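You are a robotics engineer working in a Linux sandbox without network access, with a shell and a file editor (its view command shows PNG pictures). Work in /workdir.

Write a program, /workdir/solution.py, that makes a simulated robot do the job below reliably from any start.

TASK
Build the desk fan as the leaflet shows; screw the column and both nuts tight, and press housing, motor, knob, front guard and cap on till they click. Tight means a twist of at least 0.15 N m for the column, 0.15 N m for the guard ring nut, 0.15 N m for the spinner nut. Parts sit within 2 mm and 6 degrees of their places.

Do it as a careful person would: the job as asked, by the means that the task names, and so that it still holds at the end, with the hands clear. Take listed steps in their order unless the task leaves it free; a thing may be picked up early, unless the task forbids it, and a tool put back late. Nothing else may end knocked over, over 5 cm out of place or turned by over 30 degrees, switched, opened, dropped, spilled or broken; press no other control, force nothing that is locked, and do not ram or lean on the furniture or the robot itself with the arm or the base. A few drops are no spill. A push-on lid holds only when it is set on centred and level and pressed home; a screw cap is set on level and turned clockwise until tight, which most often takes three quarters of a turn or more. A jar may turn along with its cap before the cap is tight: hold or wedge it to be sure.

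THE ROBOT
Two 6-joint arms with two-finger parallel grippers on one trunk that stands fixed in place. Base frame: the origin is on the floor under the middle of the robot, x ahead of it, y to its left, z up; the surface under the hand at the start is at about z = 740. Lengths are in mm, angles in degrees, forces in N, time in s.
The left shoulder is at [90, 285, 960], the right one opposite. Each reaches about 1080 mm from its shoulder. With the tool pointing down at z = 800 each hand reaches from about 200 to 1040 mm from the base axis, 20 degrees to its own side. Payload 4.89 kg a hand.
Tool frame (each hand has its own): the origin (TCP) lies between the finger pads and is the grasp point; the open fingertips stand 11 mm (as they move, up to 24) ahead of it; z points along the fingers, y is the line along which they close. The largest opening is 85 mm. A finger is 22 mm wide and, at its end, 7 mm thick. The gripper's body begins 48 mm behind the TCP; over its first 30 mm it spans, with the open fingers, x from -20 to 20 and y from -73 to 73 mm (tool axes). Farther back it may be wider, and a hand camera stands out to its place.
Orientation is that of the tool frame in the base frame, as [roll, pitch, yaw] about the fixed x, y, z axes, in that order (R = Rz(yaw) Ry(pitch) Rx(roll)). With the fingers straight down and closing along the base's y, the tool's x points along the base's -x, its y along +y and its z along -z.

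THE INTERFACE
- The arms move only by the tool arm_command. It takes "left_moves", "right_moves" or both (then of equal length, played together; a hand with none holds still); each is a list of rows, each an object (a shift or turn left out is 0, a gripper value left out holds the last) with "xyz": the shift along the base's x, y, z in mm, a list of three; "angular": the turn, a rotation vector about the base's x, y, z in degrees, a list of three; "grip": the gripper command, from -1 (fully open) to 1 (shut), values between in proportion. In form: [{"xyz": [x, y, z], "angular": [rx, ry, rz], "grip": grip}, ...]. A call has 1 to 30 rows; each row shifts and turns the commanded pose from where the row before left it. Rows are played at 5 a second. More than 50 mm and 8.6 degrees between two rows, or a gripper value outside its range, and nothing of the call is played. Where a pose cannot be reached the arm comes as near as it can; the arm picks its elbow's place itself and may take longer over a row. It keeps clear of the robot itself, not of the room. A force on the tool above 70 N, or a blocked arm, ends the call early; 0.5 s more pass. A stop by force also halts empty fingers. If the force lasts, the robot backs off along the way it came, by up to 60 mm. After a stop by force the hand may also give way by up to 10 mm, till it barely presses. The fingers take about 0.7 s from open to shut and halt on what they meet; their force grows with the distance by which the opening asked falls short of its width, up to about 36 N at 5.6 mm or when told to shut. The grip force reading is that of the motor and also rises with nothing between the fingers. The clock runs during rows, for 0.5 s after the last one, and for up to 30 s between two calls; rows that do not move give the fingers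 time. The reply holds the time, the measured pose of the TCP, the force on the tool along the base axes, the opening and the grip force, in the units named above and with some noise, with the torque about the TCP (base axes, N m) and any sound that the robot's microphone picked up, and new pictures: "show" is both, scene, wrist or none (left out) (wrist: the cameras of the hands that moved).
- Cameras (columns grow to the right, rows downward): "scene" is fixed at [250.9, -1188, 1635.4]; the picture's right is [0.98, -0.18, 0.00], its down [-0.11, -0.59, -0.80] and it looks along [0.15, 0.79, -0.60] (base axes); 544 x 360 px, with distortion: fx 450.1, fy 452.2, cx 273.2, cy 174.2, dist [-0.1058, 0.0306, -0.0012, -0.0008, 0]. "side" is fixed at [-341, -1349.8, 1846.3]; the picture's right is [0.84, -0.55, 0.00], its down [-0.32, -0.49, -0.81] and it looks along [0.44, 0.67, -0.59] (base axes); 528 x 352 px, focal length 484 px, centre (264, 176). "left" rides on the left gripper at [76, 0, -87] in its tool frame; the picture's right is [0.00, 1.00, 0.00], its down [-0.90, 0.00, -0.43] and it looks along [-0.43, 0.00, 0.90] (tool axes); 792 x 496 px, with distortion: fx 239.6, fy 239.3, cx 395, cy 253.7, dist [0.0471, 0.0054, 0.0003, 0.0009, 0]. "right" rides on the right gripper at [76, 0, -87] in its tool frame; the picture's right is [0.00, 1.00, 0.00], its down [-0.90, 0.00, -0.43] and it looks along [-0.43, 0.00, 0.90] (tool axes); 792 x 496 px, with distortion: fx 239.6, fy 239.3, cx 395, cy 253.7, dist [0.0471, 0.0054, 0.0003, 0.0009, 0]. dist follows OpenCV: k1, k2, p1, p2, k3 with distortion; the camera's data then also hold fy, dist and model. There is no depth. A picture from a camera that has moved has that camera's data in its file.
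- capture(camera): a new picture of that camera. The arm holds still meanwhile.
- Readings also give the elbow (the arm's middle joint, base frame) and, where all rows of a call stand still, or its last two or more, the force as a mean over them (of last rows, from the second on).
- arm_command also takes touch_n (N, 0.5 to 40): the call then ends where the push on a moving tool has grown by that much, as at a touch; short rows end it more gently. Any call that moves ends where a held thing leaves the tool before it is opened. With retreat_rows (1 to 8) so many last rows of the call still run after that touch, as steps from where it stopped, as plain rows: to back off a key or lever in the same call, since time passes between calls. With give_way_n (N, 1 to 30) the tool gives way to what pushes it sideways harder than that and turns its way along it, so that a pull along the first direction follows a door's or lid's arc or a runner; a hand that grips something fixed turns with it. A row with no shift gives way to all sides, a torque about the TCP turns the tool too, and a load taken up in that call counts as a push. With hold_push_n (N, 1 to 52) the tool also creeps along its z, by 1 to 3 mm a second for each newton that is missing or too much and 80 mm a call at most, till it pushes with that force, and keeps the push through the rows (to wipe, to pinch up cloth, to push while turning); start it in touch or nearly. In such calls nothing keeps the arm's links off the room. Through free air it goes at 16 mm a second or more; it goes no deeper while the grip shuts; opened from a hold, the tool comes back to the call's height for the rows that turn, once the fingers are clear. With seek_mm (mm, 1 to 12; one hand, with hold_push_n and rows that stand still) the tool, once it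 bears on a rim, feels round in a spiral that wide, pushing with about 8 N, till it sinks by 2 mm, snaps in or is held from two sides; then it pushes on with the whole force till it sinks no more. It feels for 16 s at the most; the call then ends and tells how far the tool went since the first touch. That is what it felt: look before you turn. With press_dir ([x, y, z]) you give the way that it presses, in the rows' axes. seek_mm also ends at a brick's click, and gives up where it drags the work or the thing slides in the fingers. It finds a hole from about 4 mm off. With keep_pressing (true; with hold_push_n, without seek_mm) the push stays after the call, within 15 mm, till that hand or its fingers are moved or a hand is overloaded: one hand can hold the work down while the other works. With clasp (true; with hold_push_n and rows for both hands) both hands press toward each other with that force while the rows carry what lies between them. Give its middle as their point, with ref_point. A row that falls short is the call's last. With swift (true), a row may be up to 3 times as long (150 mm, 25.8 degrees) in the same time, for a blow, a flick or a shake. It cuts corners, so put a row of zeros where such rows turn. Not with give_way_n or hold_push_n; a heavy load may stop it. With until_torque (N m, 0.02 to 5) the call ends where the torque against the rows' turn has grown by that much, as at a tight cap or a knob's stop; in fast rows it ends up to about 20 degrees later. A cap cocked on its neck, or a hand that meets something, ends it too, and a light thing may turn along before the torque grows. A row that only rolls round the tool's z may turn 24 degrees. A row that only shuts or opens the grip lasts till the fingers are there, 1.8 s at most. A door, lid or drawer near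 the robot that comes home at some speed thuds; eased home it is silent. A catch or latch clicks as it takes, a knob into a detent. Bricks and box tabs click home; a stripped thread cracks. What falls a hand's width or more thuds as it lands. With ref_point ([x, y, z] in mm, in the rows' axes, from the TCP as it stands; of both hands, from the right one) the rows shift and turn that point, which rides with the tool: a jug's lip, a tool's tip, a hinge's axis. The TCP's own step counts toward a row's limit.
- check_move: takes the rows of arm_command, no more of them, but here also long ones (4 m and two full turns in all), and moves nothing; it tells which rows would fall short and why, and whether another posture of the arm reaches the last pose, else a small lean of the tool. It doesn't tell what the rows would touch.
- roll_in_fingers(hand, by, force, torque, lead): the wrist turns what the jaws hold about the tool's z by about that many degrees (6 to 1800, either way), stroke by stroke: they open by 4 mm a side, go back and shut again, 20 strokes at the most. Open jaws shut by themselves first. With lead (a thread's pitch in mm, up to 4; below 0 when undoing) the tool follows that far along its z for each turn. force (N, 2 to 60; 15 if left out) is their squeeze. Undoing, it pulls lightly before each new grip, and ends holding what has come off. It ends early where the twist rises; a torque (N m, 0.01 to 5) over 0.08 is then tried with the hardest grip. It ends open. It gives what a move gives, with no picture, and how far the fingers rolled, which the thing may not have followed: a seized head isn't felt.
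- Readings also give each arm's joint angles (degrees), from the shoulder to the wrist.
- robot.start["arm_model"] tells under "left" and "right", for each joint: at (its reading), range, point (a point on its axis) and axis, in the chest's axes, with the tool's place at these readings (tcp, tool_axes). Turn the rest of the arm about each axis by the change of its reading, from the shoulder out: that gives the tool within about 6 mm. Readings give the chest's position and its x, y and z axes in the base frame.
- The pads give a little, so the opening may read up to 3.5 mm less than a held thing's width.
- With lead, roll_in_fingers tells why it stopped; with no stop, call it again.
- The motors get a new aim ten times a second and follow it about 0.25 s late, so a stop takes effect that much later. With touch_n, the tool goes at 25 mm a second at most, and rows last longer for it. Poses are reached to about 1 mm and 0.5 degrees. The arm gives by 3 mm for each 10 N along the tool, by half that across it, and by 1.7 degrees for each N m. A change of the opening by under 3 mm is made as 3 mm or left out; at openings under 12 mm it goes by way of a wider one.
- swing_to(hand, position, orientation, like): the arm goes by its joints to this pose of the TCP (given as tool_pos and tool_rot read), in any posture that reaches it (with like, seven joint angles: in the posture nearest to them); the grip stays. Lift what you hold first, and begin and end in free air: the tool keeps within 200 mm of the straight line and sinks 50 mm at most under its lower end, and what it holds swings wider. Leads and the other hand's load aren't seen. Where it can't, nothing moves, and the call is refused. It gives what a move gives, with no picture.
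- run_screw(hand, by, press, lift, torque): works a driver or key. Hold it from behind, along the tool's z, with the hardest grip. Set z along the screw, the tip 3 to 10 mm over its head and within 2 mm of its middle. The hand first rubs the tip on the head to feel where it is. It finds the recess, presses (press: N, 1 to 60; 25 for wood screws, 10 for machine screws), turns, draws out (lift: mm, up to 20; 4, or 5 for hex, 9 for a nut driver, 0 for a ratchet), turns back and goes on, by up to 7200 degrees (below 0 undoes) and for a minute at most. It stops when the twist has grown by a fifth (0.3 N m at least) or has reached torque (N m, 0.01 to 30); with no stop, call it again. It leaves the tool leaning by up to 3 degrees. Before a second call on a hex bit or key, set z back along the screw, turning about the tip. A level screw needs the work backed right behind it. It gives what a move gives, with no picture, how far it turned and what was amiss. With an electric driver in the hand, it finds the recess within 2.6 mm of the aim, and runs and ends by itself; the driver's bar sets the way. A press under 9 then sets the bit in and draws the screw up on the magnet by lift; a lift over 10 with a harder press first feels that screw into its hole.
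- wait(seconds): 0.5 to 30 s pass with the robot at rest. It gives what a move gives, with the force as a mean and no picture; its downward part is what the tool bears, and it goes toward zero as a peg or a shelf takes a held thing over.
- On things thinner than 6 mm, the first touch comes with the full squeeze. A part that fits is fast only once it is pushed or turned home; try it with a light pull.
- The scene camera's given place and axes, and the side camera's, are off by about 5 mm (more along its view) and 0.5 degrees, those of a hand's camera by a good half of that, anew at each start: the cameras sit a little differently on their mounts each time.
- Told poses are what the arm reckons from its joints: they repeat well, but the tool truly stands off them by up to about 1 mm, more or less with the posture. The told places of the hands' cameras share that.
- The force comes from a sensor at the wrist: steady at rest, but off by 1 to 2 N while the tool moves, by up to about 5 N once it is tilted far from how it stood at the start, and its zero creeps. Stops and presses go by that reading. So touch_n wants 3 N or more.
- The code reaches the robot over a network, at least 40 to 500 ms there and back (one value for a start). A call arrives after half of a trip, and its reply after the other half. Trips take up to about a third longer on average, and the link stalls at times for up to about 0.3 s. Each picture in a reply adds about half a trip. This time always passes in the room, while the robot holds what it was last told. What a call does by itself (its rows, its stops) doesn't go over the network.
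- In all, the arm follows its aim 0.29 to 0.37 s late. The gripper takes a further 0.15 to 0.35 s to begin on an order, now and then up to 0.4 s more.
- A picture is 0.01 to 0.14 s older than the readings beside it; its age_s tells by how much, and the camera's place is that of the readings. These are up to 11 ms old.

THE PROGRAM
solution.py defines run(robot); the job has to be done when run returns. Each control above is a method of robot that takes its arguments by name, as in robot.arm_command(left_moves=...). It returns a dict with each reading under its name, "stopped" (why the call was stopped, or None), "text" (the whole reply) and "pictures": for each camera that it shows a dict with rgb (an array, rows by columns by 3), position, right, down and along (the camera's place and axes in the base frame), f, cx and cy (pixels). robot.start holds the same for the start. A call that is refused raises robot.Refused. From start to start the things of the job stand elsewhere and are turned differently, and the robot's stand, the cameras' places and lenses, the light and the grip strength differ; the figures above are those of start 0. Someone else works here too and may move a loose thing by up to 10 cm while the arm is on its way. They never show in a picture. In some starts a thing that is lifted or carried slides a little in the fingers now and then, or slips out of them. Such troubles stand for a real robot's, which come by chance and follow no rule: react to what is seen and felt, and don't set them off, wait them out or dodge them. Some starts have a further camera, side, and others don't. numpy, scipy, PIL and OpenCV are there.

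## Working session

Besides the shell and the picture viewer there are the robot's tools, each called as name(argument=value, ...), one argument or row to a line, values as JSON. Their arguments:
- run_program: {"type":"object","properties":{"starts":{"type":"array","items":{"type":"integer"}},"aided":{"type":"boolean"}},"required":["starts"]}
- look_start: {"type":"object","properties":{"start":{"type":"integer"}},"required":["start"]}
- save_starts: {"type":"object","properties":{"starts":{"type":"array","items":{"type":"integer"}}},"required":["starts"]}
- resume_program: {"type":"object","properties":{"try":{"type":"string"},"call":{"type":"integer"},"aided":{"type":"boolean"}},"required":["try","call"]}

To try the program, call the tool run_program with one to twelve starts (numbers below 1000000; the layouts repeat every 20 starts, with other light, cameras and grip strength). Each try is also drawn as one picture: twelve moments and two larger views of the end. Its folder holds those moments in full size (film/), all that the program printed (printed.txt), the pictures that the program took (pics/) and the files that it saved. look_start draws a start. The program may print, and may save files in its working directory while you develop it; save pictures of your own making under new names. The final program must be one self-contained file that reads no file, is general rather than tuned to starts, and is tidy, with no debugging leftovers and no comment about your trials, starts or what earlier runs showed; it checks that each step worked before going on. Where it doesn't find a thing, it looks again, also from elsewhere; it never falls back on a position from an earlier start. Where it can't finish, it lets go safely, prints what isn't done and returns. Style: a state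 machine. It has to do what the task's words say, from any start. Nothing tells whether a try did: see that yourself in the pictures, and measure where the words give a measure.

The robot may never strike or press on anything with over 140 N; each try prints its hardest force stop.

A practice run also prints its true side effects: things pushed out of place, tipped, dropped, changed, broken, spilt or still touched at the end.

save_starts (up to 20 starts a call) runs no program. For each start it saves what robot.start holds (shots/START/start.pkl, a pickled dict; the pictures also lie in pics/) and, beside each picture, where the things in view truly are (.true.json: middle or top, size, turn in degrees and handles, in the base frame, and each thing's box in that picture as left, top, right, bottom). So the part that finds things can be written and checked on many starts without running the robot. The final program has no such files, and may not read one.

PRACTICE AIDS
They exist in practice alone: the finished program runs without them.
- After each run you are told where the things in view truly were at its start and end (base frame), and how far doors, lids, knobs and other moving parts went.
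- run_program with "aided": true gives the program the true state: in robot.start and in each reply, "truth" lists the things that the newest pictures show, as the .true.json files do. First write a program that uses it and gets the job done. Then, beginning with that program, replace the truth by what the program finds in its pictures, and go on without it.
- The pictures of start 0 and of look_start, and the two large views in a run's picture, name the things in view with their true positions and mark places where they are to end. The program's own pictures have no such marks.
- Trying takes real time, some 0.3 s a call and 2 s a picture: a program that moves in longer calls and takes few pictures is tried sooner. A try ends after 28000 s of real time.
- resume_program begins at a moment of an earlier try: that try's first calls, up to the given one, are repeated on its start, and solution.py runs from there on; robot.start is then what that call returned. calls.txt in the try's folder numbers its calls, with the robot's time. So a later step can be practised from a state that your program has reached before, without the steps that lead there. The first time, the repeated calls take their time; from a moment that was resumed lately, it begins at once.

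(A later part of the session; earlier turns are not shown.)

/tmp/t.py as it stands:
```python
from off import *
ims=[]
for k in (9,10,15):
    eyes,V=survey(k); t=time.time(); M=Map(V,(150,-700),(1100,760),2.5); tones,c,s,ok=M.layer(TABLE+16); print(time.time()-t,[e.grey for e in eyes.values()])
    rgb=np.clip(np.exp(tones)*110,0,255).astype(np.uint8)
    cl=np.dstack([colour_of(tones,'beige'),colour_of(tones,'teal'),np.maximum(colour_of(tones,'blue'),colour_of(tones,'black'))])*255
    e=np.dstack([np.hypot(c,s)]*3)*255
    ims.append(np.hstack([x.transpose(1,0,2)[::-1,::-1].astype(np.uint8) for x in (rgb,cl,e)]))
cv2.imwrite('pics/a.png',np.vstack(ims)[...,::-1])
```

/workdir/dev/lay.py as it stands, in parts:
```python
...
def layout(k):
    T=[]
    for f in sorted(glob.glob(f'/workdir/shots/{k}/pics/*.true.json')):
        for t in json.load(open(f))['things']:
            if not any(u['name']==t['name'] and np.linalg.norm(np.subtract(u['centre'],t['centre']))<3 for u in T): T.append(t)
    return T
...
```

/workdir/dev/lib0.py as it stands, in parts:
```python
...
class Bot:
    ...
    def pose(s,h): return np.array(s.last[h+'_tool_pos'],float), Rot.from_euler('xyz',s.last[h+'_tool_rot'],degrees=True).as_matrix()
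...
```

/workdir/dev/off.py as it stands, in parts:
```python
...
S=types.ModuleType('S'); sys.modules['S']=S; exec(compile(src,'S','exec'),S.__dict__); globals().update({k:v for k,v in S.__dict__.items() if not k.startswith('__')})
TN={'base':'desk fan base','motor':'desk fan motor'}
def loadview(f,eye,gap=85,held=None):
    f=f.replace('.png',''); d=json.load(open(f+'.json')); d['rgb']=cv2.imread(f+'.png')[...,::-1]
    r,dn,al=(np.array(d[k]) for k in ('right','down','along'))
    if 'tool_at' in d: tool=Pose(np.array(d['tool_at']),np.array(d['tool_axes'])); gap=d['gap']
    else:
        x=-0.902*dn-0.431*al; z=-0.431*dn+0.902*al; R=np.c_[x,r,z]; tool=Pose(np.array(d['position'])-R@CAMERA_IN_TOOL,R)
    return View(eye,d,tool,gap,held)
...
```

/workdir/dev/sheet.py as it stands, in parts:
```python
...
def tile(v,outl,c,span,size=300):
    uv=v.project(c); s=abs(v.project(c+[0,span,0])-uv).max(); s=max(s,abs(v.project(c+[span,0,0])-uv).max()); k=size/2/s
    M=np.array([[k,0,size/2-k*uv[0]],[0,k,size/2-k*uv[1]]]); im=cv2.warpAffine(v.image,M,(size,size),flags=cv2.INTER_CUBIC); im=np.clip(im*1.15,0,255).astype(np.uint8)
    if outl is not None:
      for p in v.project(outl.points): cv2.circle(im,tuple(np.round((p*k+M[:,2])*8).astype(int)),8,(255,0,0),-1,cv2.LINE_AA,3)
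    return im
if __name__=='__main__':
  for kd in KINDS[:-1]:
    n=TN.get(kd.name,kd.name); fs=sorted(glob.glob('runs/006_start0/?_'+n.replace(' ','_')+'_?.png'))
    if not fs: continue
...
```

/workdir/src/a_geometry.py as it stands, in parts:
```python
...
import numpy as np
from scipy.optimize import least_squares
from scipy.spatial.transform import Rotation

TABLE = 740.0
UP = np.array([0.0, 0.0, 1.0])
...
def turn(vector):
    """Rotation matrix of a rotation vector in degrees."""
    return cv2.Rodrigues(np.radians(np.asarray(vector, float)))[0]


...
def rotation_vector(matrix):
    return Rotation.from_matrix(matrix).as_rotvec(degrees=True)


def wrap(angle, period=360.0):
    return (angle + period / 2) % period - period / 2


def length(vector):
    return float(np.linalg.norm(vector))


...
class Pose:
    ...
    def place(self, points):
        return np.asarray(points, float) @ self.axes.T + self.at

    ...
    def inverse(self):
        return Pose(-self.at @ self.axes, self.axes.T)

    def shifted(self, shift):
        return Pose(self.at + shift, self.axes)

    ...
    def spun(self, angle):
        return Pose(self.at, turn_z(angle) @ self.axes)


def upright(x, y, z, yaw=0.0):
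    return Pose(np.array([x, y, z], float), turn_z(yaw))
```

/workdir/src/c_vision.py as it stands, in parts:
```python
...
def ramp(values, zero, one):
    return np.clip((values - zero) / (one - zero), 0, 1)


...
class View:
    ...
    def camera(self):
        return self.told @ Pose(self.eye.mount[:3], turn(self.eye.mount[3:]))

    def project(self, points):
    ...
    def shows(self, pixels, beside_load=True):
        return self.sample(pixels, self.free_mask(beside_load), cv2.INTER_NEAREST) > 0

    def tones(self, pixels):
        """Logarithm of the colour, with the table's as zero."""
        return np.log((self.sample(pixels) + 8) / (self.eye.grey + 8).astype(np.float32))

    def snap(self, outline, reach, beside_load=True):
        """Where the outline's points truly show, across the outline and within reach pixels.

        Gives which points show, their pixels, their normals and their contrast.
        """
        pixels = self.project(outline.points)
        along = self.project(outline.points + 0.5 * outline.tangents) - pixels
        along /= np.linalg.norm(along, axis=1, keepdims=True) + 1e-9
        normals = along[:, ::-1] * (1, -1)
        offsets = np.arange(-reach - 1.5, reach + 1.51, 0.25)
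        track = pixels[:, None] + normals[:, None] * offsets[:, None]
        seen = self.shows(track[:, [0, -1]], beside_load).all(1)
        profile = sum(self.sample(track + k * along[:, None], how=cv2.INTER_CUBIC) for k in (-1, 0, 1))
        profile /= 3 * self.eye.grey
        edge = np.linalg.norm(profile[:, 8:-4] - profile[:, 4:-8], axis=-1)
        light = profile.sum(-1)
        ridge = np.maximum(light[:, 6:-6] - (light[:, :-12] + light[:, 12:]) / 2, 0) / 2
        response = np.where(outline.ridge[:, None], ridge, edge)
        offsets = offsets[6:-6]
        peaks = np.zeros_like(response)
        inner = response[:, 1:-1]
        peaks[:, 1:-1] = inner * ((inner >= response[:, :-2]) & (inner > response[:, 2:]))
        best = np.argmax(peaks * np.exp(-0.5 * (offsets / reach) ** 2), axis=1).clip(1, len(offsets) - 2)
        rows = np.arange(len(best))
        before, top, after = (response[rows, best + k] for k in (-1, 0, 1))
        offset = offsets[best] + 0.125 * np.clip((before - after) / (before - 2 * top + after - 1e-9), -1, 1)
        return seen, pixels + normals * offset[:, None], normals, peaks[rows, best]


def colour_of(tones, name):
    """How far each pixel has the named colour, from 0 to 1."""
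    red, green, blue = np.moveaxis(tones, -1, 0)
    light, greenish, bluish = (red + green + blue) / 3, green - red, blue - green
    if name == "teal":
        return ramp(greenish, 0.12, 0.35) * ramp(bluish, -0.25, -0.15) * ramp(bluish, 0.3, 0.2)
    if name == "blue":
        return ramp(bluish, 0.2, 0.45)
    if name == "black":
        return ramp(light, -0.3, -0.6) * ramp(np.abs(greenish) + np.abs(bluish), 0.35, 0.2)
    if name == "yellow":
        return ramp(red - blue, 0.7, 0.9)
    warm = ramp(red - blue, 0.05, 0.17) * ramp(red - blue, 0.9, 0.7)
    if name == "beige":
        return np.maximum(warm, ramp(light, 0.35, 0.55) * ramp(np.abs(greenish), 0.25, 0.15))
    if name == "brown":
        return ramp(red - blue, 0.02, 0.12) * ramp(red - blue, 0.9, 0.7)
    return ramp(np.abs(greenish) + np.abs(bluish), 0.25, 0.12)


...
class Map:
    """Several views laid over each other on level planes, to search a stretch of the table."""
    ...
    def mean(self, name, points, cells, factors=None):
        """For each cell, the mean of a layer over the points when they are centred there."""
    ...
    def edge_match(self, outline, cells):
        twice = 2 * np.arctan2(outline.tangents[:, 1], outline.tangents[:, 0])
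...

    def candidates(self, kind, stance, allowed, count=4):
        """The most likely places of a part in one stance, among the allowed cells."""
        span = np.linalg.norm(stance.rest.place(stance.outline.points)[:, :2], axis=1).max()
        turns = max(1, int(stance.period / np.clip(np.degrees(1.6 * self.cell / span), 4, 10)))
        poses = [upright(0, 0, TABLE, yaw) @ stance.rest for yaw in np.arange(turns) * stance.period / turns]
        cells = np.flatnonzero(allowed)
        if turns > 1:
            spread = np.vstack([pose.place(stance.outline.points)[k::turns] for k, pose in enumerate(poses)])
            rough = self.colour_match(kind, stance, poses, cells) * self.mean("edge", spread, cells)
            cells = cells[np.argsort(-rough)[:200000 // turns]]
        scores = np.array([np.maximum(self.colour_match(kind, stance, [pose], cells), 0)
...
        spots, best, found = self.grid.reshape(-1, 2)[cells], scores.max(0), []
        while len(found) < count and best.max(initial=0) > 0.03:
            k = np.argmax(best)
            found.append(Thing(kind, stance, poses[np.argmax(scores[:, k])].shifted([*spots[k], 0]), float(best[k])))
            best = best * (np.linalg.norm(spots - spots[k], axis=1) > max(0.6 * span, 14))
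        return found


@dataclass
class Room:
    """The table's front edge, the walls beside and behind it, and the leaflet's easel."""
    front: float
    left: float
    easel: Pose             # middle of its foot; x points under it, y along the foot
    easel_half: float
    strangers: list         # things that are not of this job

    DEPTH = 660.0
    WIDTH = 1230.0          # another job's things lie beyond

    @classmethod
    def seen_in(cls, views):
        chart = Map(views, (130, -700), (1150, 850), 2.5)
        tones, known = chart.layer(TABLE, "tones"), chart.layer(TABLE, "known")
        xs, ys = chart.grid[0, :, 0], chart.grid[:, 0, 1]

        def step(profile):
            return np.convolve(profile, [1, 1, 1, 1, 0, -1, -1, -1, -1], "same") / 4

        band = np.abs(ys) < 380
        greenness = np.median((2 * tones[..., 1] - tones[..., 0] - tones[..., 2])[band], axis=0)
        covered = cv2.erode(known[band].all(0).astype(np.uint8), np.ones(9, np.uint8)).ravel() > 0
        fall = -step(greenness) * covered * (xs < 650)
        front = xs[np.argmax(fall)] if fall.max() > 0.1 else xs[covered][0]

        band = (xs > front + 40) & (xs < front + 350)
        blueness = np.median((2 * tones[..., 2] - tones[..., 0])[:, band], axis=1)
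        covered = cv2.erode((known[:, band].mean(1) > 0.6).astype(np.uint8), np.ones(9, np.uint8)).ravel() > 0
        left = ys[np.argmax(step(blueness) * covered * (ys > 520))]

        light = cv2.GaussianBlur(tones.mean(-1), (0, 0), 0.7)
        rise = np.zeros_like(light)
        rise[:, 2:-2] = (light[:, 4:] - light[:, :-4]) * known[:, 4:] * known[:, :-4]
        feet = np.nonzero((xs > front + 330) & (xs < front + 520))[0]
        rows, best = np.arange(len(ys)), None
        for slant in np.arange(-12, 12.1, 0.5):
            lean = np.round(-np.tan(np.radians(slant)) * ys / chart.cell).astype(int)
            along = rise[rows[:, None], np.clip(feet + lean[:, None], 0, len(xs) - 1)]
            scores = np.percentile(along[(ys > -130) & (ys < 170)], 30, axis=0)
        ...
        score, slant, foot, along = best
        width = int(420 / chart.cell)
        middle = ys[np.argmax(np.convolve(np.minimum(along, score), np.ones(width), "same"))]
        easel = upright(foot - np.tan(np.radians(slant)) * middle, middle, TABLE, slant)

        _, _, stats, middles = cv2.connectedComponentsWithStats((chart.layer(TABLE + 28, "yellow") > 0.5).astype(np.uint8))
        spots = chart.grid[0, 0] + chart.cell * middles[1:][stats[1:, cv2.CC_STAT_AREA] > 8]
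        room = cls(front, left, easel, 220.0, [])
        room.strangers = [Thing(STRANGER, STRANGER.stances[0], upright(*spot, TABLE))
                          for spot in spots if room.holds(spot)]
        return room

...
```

View /tmp/m.png

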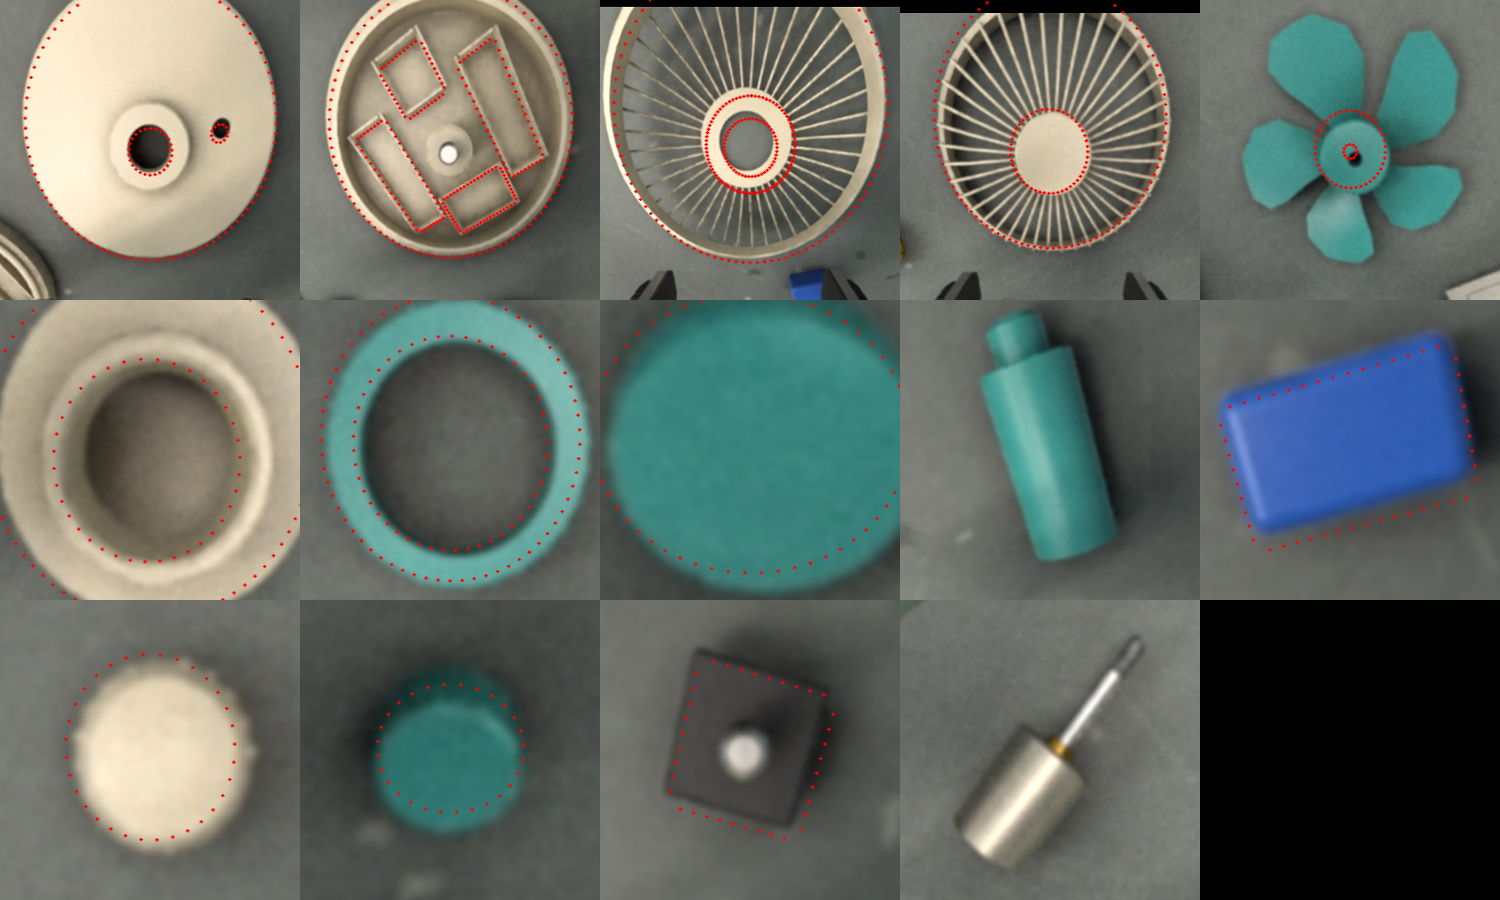

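```bash
cd /workdir; cat > src/b_parts.py <<'E'
# ---------------------------------------------------------------- the parts

# An outline's points lie on a plain edge, on the ridge of a thin wall, or on the top or the foot
# of an outer wall. A top is used where its wall faces away from the camera, a foot where it faces it.
EDGE, RIDGE, TOP, FOOT = range(4)


@dataclass(frozen=True)
class Outline:
    """Points with tangents (anticlockwise from above) along the lines that a part shows."""
    points: np.ndarray
    tangents: np.ndarray
    roles: np.ndarray

    def __add__(self, other):
        return Outline(np.vstack([self.points, other.points]),
                       np.vstack([self.tangents, other.tangents]),
                       np.concatenate([self.roles, other.roles]))

    def placed(self, pose):
        return Outline(pose.place(self.points), self.tangents @ pose.axes.T, self.roles)

    def only(self, chosen):
        return Outline(self.points[chosen], self.tangents[chosen], self.roles[chosen])


def circle(radius, z, role=EDGE, y=0.0):
    angles = np.linspace(0, 2 * np.pi, int(np.clip(2.6 * radius, 12, 90)), endpoint=False)
    cos, sin = np.cos(angles), np.sin(angles)
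    return Outline(np.c_[radius * cos, y + radius * sin, np.full_like(cos, z)],
                   np.c_[-sin, cos, 0 * cos], np.full(len(cos), role))


def line(start, end, role=EDGE):
    start, end = np.array(start, float), np.array(end, float)
    span = length(end - start)
    steps = np.linspace(2, span - 2, int(np.clip(span / 2.2, 3, 16)))
    tangent = (end - start) / span
    return Outline(start + steps[:, None] * tangent, np.tile(tangent, (len(steps), 1)),
                   np.full(len(steps), role))


def rectangle(size_x, size_y, z, role=EDGE):
    corners = [(i * size_x / 2, j * size_y / 2, z) for i, j in ((1, 1), (-1, 1), (-1, -1), (1, -1))]
    return joined(line(corners[k - 1], corners[k], role) for k in range(4))


def drum(radius, low, high):
    return circle(radius, high, TOP) + circle(radius, low, FOOT)


def box(size_x, size_y, high):
    return rectangle(size_x, size_y, high, TOP) + rectangle(size_x, size_y, 0, FOOT)


def joined(outlines):
    first, *rest = outlines
    return sum(rest, first)


@dataclass(frozen=True)
class Block:
    """An upright box (half sizes a, b) or cylinder (radius) between two heights."""
    low: float
    high: float
    radius: float = 0.0
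    a: float = 0.0
    b: float = 0.0

    def distance(self, points):
        x, y = np.abs(points[..., 0]) - self.a, np.abs(points[..., 1]) - self.b
        across = np.hypot(np.maximum(x, 0), np.maximum(y, 0)) + np.minimum(np.maximum(x, y), 0) - self.radius
        along = np.maximum(points[..., 2] - self.high, self.low - points[..., 2])
        return np.hypot(np.maximum(across, 0), np.maximum(along, 0)) + np.minimum(np.maximum(across, along), 0)

    def rims(self):
        """Points round the bottom and the top."""
        if self.radius:
            angles = np.linspace(0, 2 * np.pi, 24 if self.radius > 40 else 12, endpoint=False)
            ring = self.radius * np.c_[np.cos(angles), np.sin(angles)]
        else:
            ring = np.array(list(product((-self.a, 0, self.a), (-self.b, 0, self.b))))
        return np.vstack([np.c_[ring, np.full(len(ring), z)] for z in (self.low, self.high)])


@dataclass(frozen=True)
class Grip:
    """Fingers from above that close along the part's y, their tips centred on a point of it."""
    width: float
    tips: tuple
    spins: tuple = (0, 180)     # the turns about the part's z at which it serves as well


ALL_ROUND = tuple(range(0, 360, 15))


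@dataclass(frozen=True)
class Stance:
    """One way in which a part rests on the table, and how it looks then (in its own frame)."""
    name: str
    rest: Pose
    outline: Outline
    filled: np.ndarray      # points that show the part's colour
    empty: np.ndarray       # points that do not
    period: float           # the turn after which it looks the same; 0 if it is round


@dataclass(eq=False)
class Kind:
    name: str
    colour: str
    blocks: list
    outline: Outline
    filled: Outline
    empty: Outline
    grips: list = ()        # the first is the one for fitting it
    period: float = 0.0
    rolls: bool = False     # whether it can rest on its side
    stances: list = field(init=False)

    def __post_init__(self):
        self.hull = np.vstack([block.rims() for block in self.blocks])
        self.height = max(block.high for block in self.blocks)
        self.reach = np.linalg.norm(self.hull[:, :2], axis=1).max()
        self.stances = [Stance("upright", upright(0, 0, 0), self.outline, self.filled.points,
                               self.empty.points, self.period)]
        if self.rolls:
            self.stances.append(self.lying_round())

    def lying_round(self):
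        """On its side, with its own -x up."""
        body = self.blocks[0]
        sides = [line((0, s * b.radius, b.low), (0, s * b.radius, b.high))
                 for b in self.blocks for s in (-1, 1) if b.high - b.low > 6]
        ends = [circle(body.radius, z) for z in (body.low, body.high)]
        ends = [end.only(end.points[:, 0] < -0.4 * body.radius) for end in ends]
        filled = [(-0.8 * body.radius, y * body.radius, z) for y in (-0.5, 0, 0.5)
                  for z in np.linspace(3, body.high - 3, 6)]
        filled += [(-0.8 * b.radius, 0, z) for b in self.blocks[1:] if b.radius > 5
                   for z in np.linspace(b.low + 4, b.high - 2, 6)]
        empty = [(0, s * (b.radius + 5), z) for b in self.blocks for s in (-1, 1)
                 for z in np.linspace(b.low + 3, b.high - 1, 4)]
        empty += [(0, y, z) for y in (-5, 0, 5) for z in (-7, self.height + 6)]
        rest = Pose(np.array([-body.high / 2, 0, body.radius]), turn([0, 90, 0]))
        return Stance("lying", rest, joined(sides + ends), np.array(filled), np.array(empty), 360)


WEIGHT = Kind("ballast weight", "grey", [Block(0, 22, a=8, b=28)],
              box(16, 56, 22), rectangle(8, 48, 22), rectangle(30, 70, 22),
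              [Grip(56, (-3, 0, 13)), Grip(16, (0, 0, 8), (90, 270))], 180)
SWITCH = Kind("speed switch", "black", [Block(0, 22, a=10, b=10), Block(22, 39, 3)],
              box(20, 20, 22) + circle(3, 39, TOP), rectangle(15, 15, 22), rectangle(36, 36, 22),
              [Grip(20, (3, 0, 15))], 90)
BATTERY = Kind("battery pack", "blue", [Block(0, 22, a=10, b=17)],
               box(20, 34, 21), rectangle(14, 28, 22), rectangle(32, 46, 22),
               [Grip(34, (8, 0, 17)), Grip(20, (0, 0, 8), (90, 270)), Grip(34, (0, 0, 8))], 180)
COVER = Kind("base cover", "beige", [Block(0, 20, 62), Block(20, 30, 18.5)],
             circle(62, 19.5, TOP) + circle(10.25, 30) + circle(4, 20, y=-35),
             circle(52, 20) + circle(26, 20), circle(68, 20) + circle(6, 30),
             [Grip(37, (0, 0, 22), ALL_ROUND)], 360)
KNOB = Kind("speed knob", "teal", [Block(0, 15, 11)], drum(11, 0, 14.5), circle(7, 15), circle(16, 15),
            [Grip(22, (0, 0, 6), ALL_ROUND)], rolls=True)
COLUMN = Kind("column", "teal", [Block(0, 55, 14), Block(55, 66, 8)],
              drum(14, 0, 55), circle(11, 55) + circle(5, 66), circle(20, 55),
              [Grip(28, (0, 0, 36), ALL_ROUND)], rolls=True)
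HOUSING = Kind("motor housing", "beige",
               [Block(0, 35, 15.5), Block(35, 43, 20), Block(43, 46, 28), Block(46, 60, 18)],
               drum(28, 43, 46) + circle(14.3, 60), circle(24, 46), circle(34, 46),
               [Grip(36, (0, 0, 48), ALL_ROUND)])
MOTOR = Kind("motor", "brown", [Block(0, 36, 14), Block(36, 76, 2.5)],
             drum(14, 0, 36), circle(10, 36), circle(20, 36), [Grip(28, (0, 0, 29), ALL_ROUND)], rolls=True)
REAR_GUARD = Kind("rear guard", "beige", [Block(0, 26, 45), Block(12, 40, 74)],
                  circle(74, 34, TOP) + circle(31, 3) + circle(18.6, 3),
                  circle(70.5, 40) + circle(25, 3), circle(81, 34) + circle(11, 3),
                  [Grip(7, (0, 70.5, 31), ALL_ROUND), Grip(7, (0, -70.5, 31), ALL_ROUND)])
RING_NUT = Kind("guard ring nut", "teal", [Block(0, 13, 24.5)], drum(24.2, 0, 13) + circle(18.2, 13),
                circle(21.3, 13), circle(30, 13) + circle(9, 13) + circle(11, 13),
                [Grip(49, (0, 0, 3), ALL_ROUND)])
PROPELLER = Kind("propeller", "teal", [Block(0, 14, 58), Block(14, 24, 16)],
                 circle(16, 24, TOP) + circle(3, 24), circle(10, 24) + circle(38, 7), circle(66, 7),
                 [Grip(32, (0, 0, 17), ALL_ROUND)])
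SPINNER = Kind("spinner nut", "beige", [Block(0, 18, 13)], drum(12.7, 0, 16), circle(8, 18), circle(18, 18),
               [Grip(26, (0, 0, 6), ALL_ROUND)], rolls=True)
FRONT_GUARD = Kind("front guard", "beige", [Block(0, 42, 75), Block(42, 54, 19)],
                   drum(74.75, 0, 11) + circle(19, 54, TOP), circle(72.5, 11) + circle(14, 54) + circle(8, 54),
                   circle(81, 11), [Grip(38, (0, 0, 47), ALL_ROUND)])
CAP = Kind("hub cap", "teal", [Block(0, 13, 22)], drum(21.7, 0, 12.5), circle(17, 13) + circle(8, 13),
           circle(27, 13), [Grip(44, (0, 0, 6), ALL_ROUND)])
STRANGER = Kind("thing of another job", "yellow", [Block(0, 50, 32)], circle(25, 30), circle(15, 30), circle(35, 30))


@dataclass(frozen=True)
class Step:
    """One part's way into the fan. Heights are those of the part's foot above the table."""
    kind: Kind
    fixing: str             # "lay", "click" or "screw"
    entry: float            # above this it can touch nothing
    start: float            # where it rests before it is pressed or turned
    home: float
    radius: float = 0.0     # of a seat beside the fan's axis
    bearing: float = 0.0

    def seat(self, height):
        return upright(0, 0, height, self.bearing) @ upright(self.radius, 0, 0)


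STEPS = [
    Step(WEIGHT, "lay", 13, 4, 4, 31, 0),
    Step(WEIGHT, "lay", 13, 4, 4, 31, 180),
    Step(SWITCH, "lay", 13, 4, 4, 35, -90),
    Step(BATTERY, "lay", 13, 4, 4, 32, 90),
    Step(COVER, "lay", 44, 14, 14),
    Step(KNOB, "click", 43, 35.5, 34, 35, -90),
    Step(COLUMN, "screw", 58, 47.3, 44),
    Step(HOUSING, "click", 110, 100.5, 99),
    Step(MOTOR, "click", 159, 133, 132),
    Step(REAR_GUARD, "lay", 170, 144, 144),
    Step(RING_NUT, "screw", 170, 157, 147),
    Step(PROPELLER, "lay", 208, 172, 172),
    Step(SPINNER, "screw", 208, 202, 196),
    Step(FRONT_GUARD, "click", 186, 179.2, 178),
    Step(CAP, "click", 232, 224.3, 223.4),
]


def fan_after(count):
    """The fan as one part, when so many steps are done."""
    done = STEPS[:count]
    blocks = [Block(0, 20, 62), Block(20, 43, 10), Block(43, 58, 4)]
    for step in done:
        blocks += [Block(step.home + b.low, step.home + b.high, step.radius + max(b.radius, b.a, b.b))
                   for b in step.kind.blocks]
    rim, post, stem, shaft = circle(62, 14, TOP), circle(4, 58, TOP), circle(3, 43, TOP, -35), circle(2.5, 208, TOP)
    lid, bore, knob = circle(62, 33.5, TOP), circle(10.25, 44), circle(11, 48.5, TOP, -35)
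    flange, motor, guard = circle(28, 145, TOP), circle(14, 168, TOP), circle(74, 178, TOP)
    if count < 5:
        pockets = [rectangle(2 * s.kind.blocks[0].a + 3.5, 2 * s.kind.blocks[0].b + 3.5, 11.5, RIDGE).placed(s.seat(0))
                   for s in STEPS[count:4]]
        outline = joined([rim, post] + pockets + [s.kind.outline.only(s.kind.outline.roles == TOP).placed(s.seat(s.home))
                                                  for s in done])
        filled, empty = circle(58, 19) + circle(14, 6), circle(68, 14)
    else:
        outline = [lid + bore + post + stem,
                   lid + bore + post + knob,
                   lid + circle(14, 99, TOP) + knob,
                   flange + circle(14.3, 159),
                   flange + motor + shaft,
                   guard + circle(31, 147) + motor + shaft,
                   guard + circle(24.2, 160, TOP) + motor + shaft,
                   guard + circle(16, 196, TOP) + shaft,
                   guard + circle(12.7, 212, TOP),
                   circle(74.75, 189, TOP) + circle(19, 232, TOP),
                   circle(74.75, 189, TOP) + circle(21.7, 236, TOP)][count - 5]
        filled, empty = (circle(54, 34), circle(68, 34)) if count < 10 else (circle(71.5, 184), circle(84, 184))
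    return Kind("fan", "beige", blocks, outline, filled, empty, period=360 if count < 8 else 0)


@dataclass(eq=False)
class Thing:
    """A part at the place where it was last seen."""
    kind: Kind
    stance: Stance
    pose: Pose
    score: float = 0.0

    @property
    def middle(self):
        """The point of the table under its middle."""
        return (self.pose @ self.stance.rest.inverse()).at

    def distance(self, points):
        local = self.pose.local(points)
        return np.min([block.distance(local) for block in self.kind.blocks], axis=0)

    def overlaps(self, other):
        """Whether the two would have to lie in one place."""
        if length(self.middle - other.middle) > 160:
            return False
        hulls = [cv2.convexHull(t.pose.place(t.kind.hull)[:, :2].astype(np.float32)) for t in (self, other)]
        return cv2.intersectConvexConvex(*hulls)[0] > 0.3 * min(map(cv2.contourArea, hulls))


def standing(kind, pose):
    return Thing(kind, kind.stances[0], pose)


E
python3 - <<'E'
s=open('/workdir/src/c_vision.py').read()
s=s.replace('''        seen = self.shows(track[:, [0, -1]], beside_load).all(1)
''','''        sight = self.camera().at - outline.points
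        facing = (np.cross(outline.tangents, UP) * sight).sum(1) / np.linalg.norm(sight, axis=1)
        seen = (self.shows(track[:, [0, -1]], beside_load).all(1)
                & (outline.roles != np.where(facing > 0.02, TOP, FOOT)))
''')
s=s.replace("np.where(outline.ridge[:, None], ridge, edge)","np.where(outline.roles[:, None] == RIDGE, ridge, edge)")
s=s.replace('return ramp(light, -0.3, -0.6) * ramp(np.abs(greenish) + np.abs(bluish), 0.35, 0.2)','return ramp(light, -0.1, -0.55) * ramp(np.abs(greenish) + np.abs(bluish), 0.35, 0.2)')
s=s.replace('''        twice = 2 * np.arctan2(outline.tangents[:, 1], outline.tangents[:, 0])
        return -(self.mean("cos", outline.points, cells, np.cos(twice))
                 + self.mean("sin", outline.points, cells, np.sin(twice)))
''','''        """How well edges run along the outline on both of its sides."""
        twice = 2 * np.arctan2(outline.tangents[:, 1], outline.tangents[:, 0])
        side = np.cross(outline.tangents, UP)
        side = np.sign((side * (outline.points - outline.points.mean(0))).sum(1)) * (side @ (0.8, 0.6, 0)) > 0
        halves = [-(self.mean("cos", outline.points[half], cells, np.cos(twice[half]))
                    + self.mean("sin", outline.points[half], cells, np.sin(twice[half]))) for half in (side, ~side)]
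        return np.sqrt(np.maximum(halves, 0).prod(0))
''')
s=s.replace('''        span = np.linalg.norm(stance.rest.place(stance.outline.points)[:, :2], axis=1).max()
        turns''','''        outline = stance.outline.only(stance.outline.roles != FOOT)
        span = np.linalg.norm(stance.rest.place(outline.points)[:, :2], axis=1).max()
        turns''')
s=s.replace("np.vstack([pose.place(stance.outline.points)[k::turns]","np.vstack([pose.place(outline.points)[k::turns]")
s=s.replace("* np.maximum(self.edge_match(stance.outline.placed(pose), cells), 0) for pose in poses])","* self.edge_match(outline.placed(pose), cells) for pose in poses])")
s=s.replace("Thing(STRANGER, STRANGER.stances[0], upright(*spot, TABLE))","standing(STRANGER, upright(*spot, TABLE))")
s=s.rstrip('\n')+'''


@dataclass
class Fit:
    pose: Pose
    support: float          # the share of the outline in sight that lies on an edge
    in_sight: float         # the share of the outline that is in sight


def fit_outline(views, outline, pose, reaches=(5, 3, 1.5), beside_load=True, eye=None):
    """Shifts and turns a pose on the level till the outline lies on the pictures' edges.

    With eye, the mount of that camera is corrected too.
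    """
    doubt = np.array([20, 20, 5] + ([3, 3, 7, 0.35, 0.35, 0.35] if eye else []))
    change = np.r_[np.zeros(3), eye.mount if eye else []]

    def moved(values):
        if eye:
            eye.mount = values[3:]
        return pose.shifted([values[0], values[1], 0]).spun(values[2])

    def misfit(values):
        now = moved(values)
        return np.concatenate([((view.project(now.place(points)) - pixels) * normals).sum(1)
                               for view, points, pixels, normals, _ in marks])

    for reach in reaches:
        marks = []
        for view in views:
            seen, *found = view.snap(outline.placed(moved(change)), reach, beside_load)
            marks.append([view, outline.points[seen]] + [values[seen] for values in found])
        contrast = np.concatenate([mark[4] for mark in marks])
        for _ in range(5):
            errors = misfit(change)
            slopes = np.array([(misfit(change + step) - errors) / 0.01 for step in 0.01 * np.eye(len(change))])
            weights = ramp(contrast, 0.02, 0.15) / (1 + (errors / (0.35 * reach)) ** 2)
            change = change - np.linalg.solve((slopes * weights) @ slopes.T + np.diag(doubt ** -2.0),
                                              (slopes * weights) @ errors + change / doubt ** 2)
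    on_edge = (np.abs(misfit(change)) < 1.0) & (contrast > 0.05)
    return Fit(moved(change), on_edge.sum() / max(len(on_edge), 10),
               len(on_edge) / len(views) / (outline.roles != FOOT).sum())


def colour_share(view, thing):
    """How much of the thing's colour the picture shows where the thing should have it."""
    pixels = view.project(thing.pose.place(thing.stance.filled))
    seen = view.shows(pixels)
    return colour_of(view.tones(pixels), thing.kind.colour)[seen].sum() / max(seen.sum(), 1)


def locate(view, thing, within=14.0):
    """The thing as a close picture shows it near the place where it is expected, or None."""
    margin = max(thing.kind.reach, thing.kind.height if thing.stance.name == "lying" else 0) + within + 16
    chart = Map([view], thing.middle[:2] - margin, thing.middle[:2] + margin, 1.5)
    near = np.linalg.norm(chart.grid - thing.middle[:2], axis=-1) < within
    guesses = [thing] + chart.candidates(thing.kind, thing.stance, near, 1)
    fits = [fit_outline([view], thing.stance.outline, guess.pose) for guess in guesses]
    best = max(fits, key=lambda fit: fit.support + 0.05 * (fit is fits[0]))
    found = Thing(thing.kind, thing.stance, best.pose, best.support)
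    return found if best.support > 0.45 and best.in_sight > 0.2 and colour_share(view, found) > 0.3 else None


'''
open('/workdir/src/c_vision.py','w').write(s)
s=open('/workdir/src/a_geometry.py').read().replace("from scipy.optimize import least_squares\n","")
open('/workdir/src/a_geometry.py','w').write(s)
s=open('/workdir/dev/off.py').read()
s=s.replace("TN={'base':'desk fan base','motor':'desk fan motor'}","TN={'fan':'desk fan base','motor':'desk fan motor'}; BASE=fan_after(0); KINDS=[BASE]+[s.kind for s in STEPS]").replace("[a-d]_","[a-y]_")
open('/workdir/dev/off.py','w').write(s)
E
timeout 550 python3 dev/t.py
```

```text
0 s2| fan:37 wei:80/31 wei:72/31 swi:12/8 pac:55 cov:58 kno:53 colL:40 hou:57 motL:21/14 gua:64 nut:42 pro:23 nut:73/11 gua:50 cap:62
1 s2| fan:31 wei:71/34 wei:62/34 swi:27/9 pac:53 cov:50 kno:45/9 col:35/25 hou:75 mot:44/7 gua:56 nut:59 pro:44 nut:76 gua:53 cap:48
2 s2| fan:26 wei:77/34 wei:56/34 swi:11/7 pac:61 cov:55 kno:38/7 colL:36/8 hou:65 mot:60/10 gua:74 nut:70 pro:48 nut:82/10 gua:61 cap:52
3 s1| fan:29 wei:56/33 wei:52/33 swi:18/5 pac:44/6 cov:43 kno:57/9 colL:26/6 hou:75 mot:55/14 gua:57 nut:71 pro:44 nut:75/37 gua:58 cap:68
4 s2| fan:31 wei:60/33 wei:50/33 swi:15 pac:51 cov:50 kno:44/8 colL:26/6 hou:79 mot:57/10 gua:66 nut:69 pro:43 nut:81/10 gua:63 cap:45
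5 s2| fan:32 wei:67/40 wei:66/40 swi:23 pac:57 cov:48 kno:53/11 colL:38/13 hou:73 motL:23/7 gua:74 nut:66 pro:42 nut:63/12 gua:52 cap:49
6 s2| fan:27 wei:73/36 wei:61/36 swi:17 pac:38 cov:51 kno:38 col:36/12 hou:63 motL:19/8 gua:71 nut:52 pro:44 nut:74 gua:43 cap:59
7 s2| fan:33 wei:78/32 wei:76/32 swi:26/5 pac:51/8 cov:51 kno:32 colL:49/12 hou:75 mot:57/12 gua:72 nut:72 pro:36 nut:65/8 gua:57 cap:61
8 s2| fan:34 wei:72/32 wei:71/32 swi:23 pac:66 cov:56 kno:49/12 col:40/13 hou:61 mot:42/8 gua:75 nut:66 pro:38 nut:67/8 gua:59 cap:46
9 s2| fan:40 wei:80/37 wei:77/37 swi:20 pac:61 cov:59 kno:46/8 colL:40/21 hou:79 motL:21/9 gua:70 nut:66 pro:41 nut:75/10 gua:43 cap:54
10 s2| fan:21 wei:72/35 wei:54/35 swi:16 pac:42 cov:43 kno:43 colL:33/11 hou:56 mot:36/8 gua:64 nut:64 pro:35 nut:44/7 gua:50 cap:54
11 s2| fan:31 wei:78/40 wei:60/40 swi:21 pac:52 cov:45 kno:53/12 col:29/14 hou:79 mot:48/8 gua:62 nut:63 pro:42 nut:67/13 gua:54 cap:52
12 s2| fan:35 wei:81/33 wei:75/33 swi:17/7 pac:63 cov:53 kno:56 col:39/5 hou:79 mot:62/13 gua:72 nut:74 pro:41 nut:75/15 gua:66 cap:59
13 s2| fan:34 wei:81/40 wei:75/40 swi:25/6 pac:61 cov:56 kno:56/9 col:41/13 hou:80 mot:53/9 gua:69 nut:61 pro:48 nut:73/10 gua:51 cap:65
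14 s2| fan:25 wei:82/30 wei:66/30 swi:18/5 pac:48 cov:62 kno:45 colL:40/8 hou:61/7 mot:56/9 gua:70 nut:70 pro:37 nut:63/13 gua:57 cap:46
15 s2| fan:35 wei:67/31 wei:51/31 swi:16/6 pac:48 cov:44 kno:64 colL:38 hou:75 mot:64/11 gua:42 nut:68 pro:53 nut:84/12 gua:60 cap:74
16 s2| fan:39 wei:78/36 wei:77/36 swi:19/7 pac:73 cov:73 kno:51 colL:47/13 hou:78 mot:54/9 gua:74 nut:66 pro:36 nut:48/11 gua:53 cap:74
17 s2| fan:26 wei:80/32 wei:61/32 swi:20 pac:65 cov:63 kno:38/14 col:43/7 hou:57 motL:22/11 gua:77 nut:52 pro:39 nut:76/10 gua:53 cap:29
18 s2| fan:25 wei:51/36 wei:41/36 swi:11 pac:44 cov:48 kno:41/6 colL:27/5 hou:60 motL:16/9 gua:73 nut:68 pro:37 nut:70/13 gua:60 cap:47
19 s2| fan:22 wei:72/34 wei:62/34 swi:14/8 pac:58 cov:55 kno:28/6 colL:32/7 hou:53 motL:16/10 gua:78 nut:55 pro:26 nut:59/13 gua:59 cap:43
```

```bash
cd /workdir; cat > dev/c.py <<'E'
from off import *
T=layout(0); eyes={h:Eye() for h in 'lr'}
b=[x for x in T if x['name']=='desk fan base'][0]; print(b)
for h in 'lr':
    V=[loadview(f,eyes[h]) for f in sorted(glob.glob(f'runs/006_start0/{h}_desk_fan_base_?.png'))]
    print([ (v.camera().at-[450,-33,740]).round().tolist() for v in V])
    t=time.time(); f=fit_outline(V,BASE.outline,upright(450+2,-33-2,740,b['yaw']+2),(8,5,3,2,1.5),eye=eyes[h]); print(h,eyes[h].mount.round(2),f.pose.at.round(2),rotation_vector(f.pose.axes).round(1),f.support,f.in_sight,time.time()-t)
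for kd in KINDS[:1]+KINDS[2:]:
    n=TN.get(kd.name,kd.name); fs=sorted(glob.glob('runs/006_start0/?_'+n.replace(' ','_')+'_?.png'))
    if not fs: continue
    t=[x for x in T if x['name']==n][0]; h=fs[0].split('/')[-1][0]; V=[loadview(f,eyes[h]) for f in fs if f.split('/')[-1][0]==h]
    st=kd.stances[-1] if kd in (COLUMN,MOTOR) else kd.stances[0]
    th=Thing(kd,st,upright(t['centre'][0]+3,t['centre'][1]-2,TABLE,0)@st.rest); o=''; t0=time.time()
    for v in V:
        g=locate(v,th,25)
        if g is None: o+=' None'; continue
        m=g.pose.place([0,0,kd.height/2]); yaw=rotation_vector((g.pose@st.rest.inverse()).axes)[2]
        o+=f' ({m[0]-t["centre"][0]:.1f},{m[1]-t["centre"][1]:.1f}'+(f',{wrap(yaw-t["yaw"],min(st.period,90)):.1f}' if st.period else '')+f' s{g.score*100:.0f} c{colour_share(v,g)*100:.0f})'
    print(h,n[:10],o,round((time.time()-t0)/len(V),1))
E
python3 dev/c.py
```

```text
{'name': 'desk fan base', 'centre': [450.0, -33.0, 769.0], 'size': [124.0, 124.0, 58.0], 'yaw': -89.0, 'tilt': 0, 'foot_top_z': [740.0, 798.0], 'box': [-80, -45, 58, 59]}
[[38.0, 66.0, 162.0], [-59.0, 50.0, 160.0], [-59.0, -49.0, 161.0], [37.0, -66.0, 162.0], [-68.0, -38.0, 270.0], [-5.0, 3.0, 162.0], [-128.0, 0.0, 162.0]]
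l [ 0.86 -0.29 -3.72 -0.23  0.17 -0.19] [450.03 -32.6  740.  ] [  0.    0.  -88.9] 0.6726677577741408 0.9029556650246304 0.2373354434967041
[[39.0, 67.0, 160.0], [-59.0, 50.0, 159.0], [-59.0, -48.0, 160.0], [37.0, -65.0, 160.0], [-66.0, -38.0, 270.0], [-6.0, 4.0, 161.0], [-127.0, 1.0, 161.0]]
r [ 1.36  1.81 -5.8   0.26  0.03 -0.27] [449.71 -31.45 740.  ] [  0.   0. -89.] 0.662117903930131 0.9024630541871922 0.2320098876953125
l desk fan b  (-0.0,0.4,0.0 s67 c89) (0.1,0.5,0.2 s66 c92) (0.2,0.5,0.0 s67 c95) (-0.0,0.3,0.3 s72 c95) (-0.2,0.2,0.2 s82 c97) (0.5,0.1,-0.3 s67 c100) (-0.0,0.4,0.2 s71 c89) 0.2
l speed swit  (0.9,2.3,1.0 s67 c81) (-1.6,1.7,-2.2 s69 c100) None None (-0.6,0.2,-1.4 s95 c91) (0.0,0.1,-0.4 s73 c95) None 0.0
l battery pa  (0.6,2.0,1.0 s48 c80) (-1.2,1.5,0.8 s56 c98) (-1.3,0.2,0.7 s48 c100) (-0.3,0.1,1.1 s58 c100) (3.6,0.8,13.2 s52 c68) (-0.1,0.5,1.5 s90 c99) (-0.5,0.7,8.7 s49 c90) 0.0
l base cover  None (0.4,0.6,1.4 s57 c100) (0.1,1.1,1.1 s56 c100) (-0.4,0.9,0.5 s61 c100) (0.1,0.9,0.8 s97 c100) (0.5,0.7,1.0 s51 c100) (-0.8,1.1,26.2 s75 c100) 0.1
r speed knob  (0.2,2.4 s75 c100) (-0.5,1.7 s86 c100) (0.1,1.4 s93 c100) (0.0,1.4 s93 c100) (-0.3,1.8 s93 c100) (-0.6,1.9 s86 c100) (-0.3,2.1 s100 c100) 0.0
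l column  (-0.6,1.3,1.8 s68 c100) (-0.9,0.8,0.2 s100 c100) (-0.8,0.3,0.7 s82 c100) (-0.5,0.4,0.4 s72 c100) (-0.7,0.4,1.1 s99 c100) (-0.2,0.1,0.7 s97 c100) (-0.6,0.8,0.7 s100 c100) 0.1
r motor hous  (0.4,2.6 s73 c100) (-0.5,2.7 s77 c100) (-0.5,1.4 s82 c100) (0.0,1.3 s88 c100) (-0.1,2.0 s100 c100) (-0.0,1.4 s90 c100) (-0.8,1.6 s75 c100) 0.0
r desk fan m  (-0.3,3.9,3.3 s63 c99) (-0.6,4.0,-0.3 s68 c99) (-5.7,1.4,-4.8 s54 c98) (-0.2,2.9,-1.0 s71 c98) (-3.6,2.5,4.7 s73 c100) (-0.1,2.9,-1.1 s70 c100) None 0.1
l rear guard  (-3.4,-0.5 s92 c82) (-3.3,-0.2 s93 c84) (-3.4,-0.1 s89 c86) (-3.4,-0.2 s89 c83) (-3.1,-0.3 s99 c95) (-3.1,-0.6 s95 c78) (-3.6,-0.1 s93 c96) 0.0
r guard ring  (0.2,1.8 s93 c86) (-0.2,1.8 s96 c100) (0.0,1.4 s98 c100) (0.1,1.4 s98 c100) (0.2,1.6 s94 c100) (0.1,0.8 s100 c100) (0.0,1.5 s93 c100) 0.0
r propeller  (2.6,1.3 s49 c83) (2.0,1.0 s61 c84) (2.2,0.4 s77 c83) (2.5,0.1 s89 c83) (2.0,0.3 s94 c85) (2.6,0.3 s72 c82) (1.1,0.7 s60 c85) 0.0
r spinner nu  (1.4,3.4 s61 c100) (-1.0,2.6 s73 c100) (-0.5,0.7 s82 c100) (1.2,0.2 s76 c100) (-0.3,0.9 s76 c100) (0.3,1.2 s91 c100) (-1.3,1.5 s76 c100) 0.0
r front guar  (1.2,2.1 s58 c98) (3.4,-2.0 s62 c88) (1.2,1.7 s71 c100) (0.6,1.8 s75 c100) (1.3,1.8 s95 c100) (1.1,1.1 s79 c100) (1.3,1.7 s71 c100) 0.0
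r hub cap  (0.2,3.2 s84 c97) (-0.9,2.6 s95 c100) (-0.7,1.8 s91 c100) (0.4,1.6 s96 c100) (-0.2,2.4 s86 c100) (-0.9,2.6 s93 c100) (-1.4,2.4 s96 c100) 0.0
```

```bash
cd /workdir; cat > dev/m2.py <<'E'
from off import *
from scipy.optimize import least_squares
from sheet import tile
def refine(V,make,p0,pose,eye=None,tag='',sig=None):
    p0=np.array(p0,float); n=len(p0); x=np.r_[p0,0,0,0,eye.mount if eye else []]; x0=x.copy(); x0[n+3:]=0
    sg=np.r_[[3]*n,10,10,5,[3,3,7,.35,.35,.35] if eye else []]
    def ol(x):
        if eye: eye.mount=x[n+3:]
        return make(*x[:n]).placed(pose.shifted([x[n],x[n+1],0]).spun(x[n+2]))
    for reach in (4,3,2,1.5,1.5,1.5):
        o=ol(x); M=[v.snap(o,reach) for v in V]
        def res(x):
            o=ol(x); return np.concatenate([((v.project(o.points)-q)*nn).sum(1)[s&(c>.04)] for v,(s,q,nn,c) in zip(V,M)]+[(x-x0)/sg*.3])
        x=least_squares(res,x,loss='cauchy',f_scale=.3*reach,diff_step=None,x_scale=1).x
    print(tag,x[:n].round(2),x[n:].round(2),np.median(abs(res(x))).round(2)); return ol(x)
# fixed point counts
def C(r,z,role=EDGE,y=0,n=60):
    a=np.linspace(0,2*np.pi,n,endpoint=False); return Outline(np.c_[r*np.cos(a),y+r*np.sin(a),0*a+z],np.c_[-np.sin(a),np.cos(a),0*a],np.full(n,role))
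def Rc(a,b,z,role):
    o=rectangle(round(a/4)*4 if False else 20,20,z,role); return Outline(o.points*[a/20,b/20,1],o.tangents,o.roles)
def base(rr,zr,rp,zp,zk,g,rf,ri,zi):
    return joined([C(rr,zr,TOP),C(rp,zp,TOP,n=16),C(rf,0,FOOT),C(ri,zi)]+[Rc(2*s.kind.blocks[0].a+g,2*s.kind.blocks[0].b+g,zk,RIDGE).placed(s.seat(0)) for s in STEPS[:4]])
if __name__=='__main__':
  T=layout(0); eyes={h:Eye() for h in 'lr'}; tiles=[]
  for h in 'lr':
    V=[loadview(f,eyes[h]) for f in sorted(glob.glob(f'runs/006_start0/{h}_desk_fan_base_?.png'))]
    fit_outline(V,BASE.outline,upright(450,-33,740,-89),(8,5,3,2,1.5),eye=eyes[h])
    o=refine(V,base,[62,14,4,58,11.5,3.5,62,55,19.5],upright(450,-33+(h=='r'),740,-89),eyes[h],h)
    if h=='l': tiles+=[tile(V[5],o,np.array([450,-33,750.]),75,700),tile(V[1],o,np.array([450,-33,750.]),75,700)]
  cv2.imwrite('/tmp/m.png',np.hstack(tiles)[...,::-1])
  def L(n,h): return [loadview(f,eyes[h]) for f in sorted(glob.glob(f'runs/006_start0/{h}_{n}_?.png'))]
  def P(n,h): t=[x for x in T if x['name']==n][0]; return upright(t['centre'][0],t['centre'][1]+1.5*(h=='r'),740,t['yaw'])
  for n,h,mk,p in [('base cover','l',lambda a,b,c,d,e,f,g,i,j,k,l:C(a,b,TOP)+C(c,d)+C(e,f,y=-g,n=16)+C(i,j,FOOT)+C(k,l,TOP),[62,19.5,10.25,30,4,20,35,62,5,18.5,30]),
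     ('speed knob','r',lambda a,b,c:C(a,b,TOP)+C(c,0,FOOT),[11,14.5,11]),
     ('motor housing','r',lambda a,b,c,d,e,f:C(a,b,TOP)+C(c,d)+C(e,f,FOOT),[28,46,14.3,60,28,43]),
     ('guard ring nut','r',lambda a,b,c,d,e:C(a,b,TOP)+C(c,d)+C(e,0,FOOT),[24.2,13,18.2,13,24.2]),
     ('propeller','r',lambda a,b,c,d:C(a,b,TOP)+C(c,d,n=16),[16,24,3,24]),
     ('spinner nut','r',lambda a,b,c:C(a,b,TOP)+C(c,0,FOOT),[12.7,16,12.7]),
     ('hub cap','r',lambda a,b,c:C(a,b,TOP)+C(c,0,FOOT),[21.7,12.5,21.7]),
     ('front guard','r',lambda a,b,c,d,e:C(a,b,TOP)+C(c,d,TOP)+C(e,0,FOOT),[74.75,11,19,54,74.75]),
     ('rear guard','l',lambda a,b,c,d,e,f:C(a,b,TOP)+C(c,d)+C(e,f),[74,34,31,3,18.6,3]),
     ('speed switch','l',lambda a,b,c,d,e:Rc(a,a,b,TOP)+Rc(c,c,0,FOOT)+C(d,e,TOP,n=12),[20,22,20,3,39]),
     ('battery pack','l',lambda a,b,c,d,e:Rc(a,b,c,TOP)+Rc(d,e,0,FOOT),[34,20,21,34,20])]:
    refine(L(n.replace(' ','_'),h),mk,p,P(n,h).shifted([-3.3*(n=='rear guard')+2*(n=='propeller'),0,0]),None,n)
E
python3 dev/m2.py | tail -13
```

```text
l [61.85 13.93  3.01 57.46 12.47  3.97 61.29 54.66 18.97] [-0.01  0.49  0.    0.87 -0.9  -4.14 -0.41  0.17 -0.05] 0.22
r [62.17 13.29  3.83 55.82 11.67  4.19 61.73 54.78 18.31] [-0.34  0.61 -0.12  1.57  1.3  -6.39  0.17 -0.04 -0.15] 0.22
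base cover [61.7  18.61 10.2  29.97  4.15 19.89 35.67 61.63 -0.61 18.16 29.73] [0.01 0.62 0.89] 0.22
speed knob [10.8  13.86 11.06] [-0.    0.31 -0.01] 0.27
motor housing [28.02 44.18 14.27 58.56 28.03 42.05] [-0.15  0.38 -0.03] 0.27
guard ring nut [24.39 12.25 18.29 12.43 24.56] [0.02 0.05 0.04] 0.2
propeller [15.41 22.88  2.94 23.22] [ 0.46 -0.8   0.02] 0.29
spinner nut [13.18 10.94 13.2 ] [ 0.34 -0.01 -0.01] 0.22
hub cap [21.85 10.5  22.29] [-0.11  0.81 -0.02] 0.19
front guard [74.57 11.36 18.91 52.72 74.37] [ 0.76 -0.02  0.06] 0.24
rear guard [73.8  34.63 30.74  2.94 18.41  2.96] [-0.05 -0.23 -0.1 ] 0.17
speed switch [20.05 18.82 19.43  2.25 38.07] [-0.19  0.45  0.01] 0.22
battery pack [32.69 19.43 20.18 33.02 18.14] [-0.3   1.25  0.69] 0.24
```

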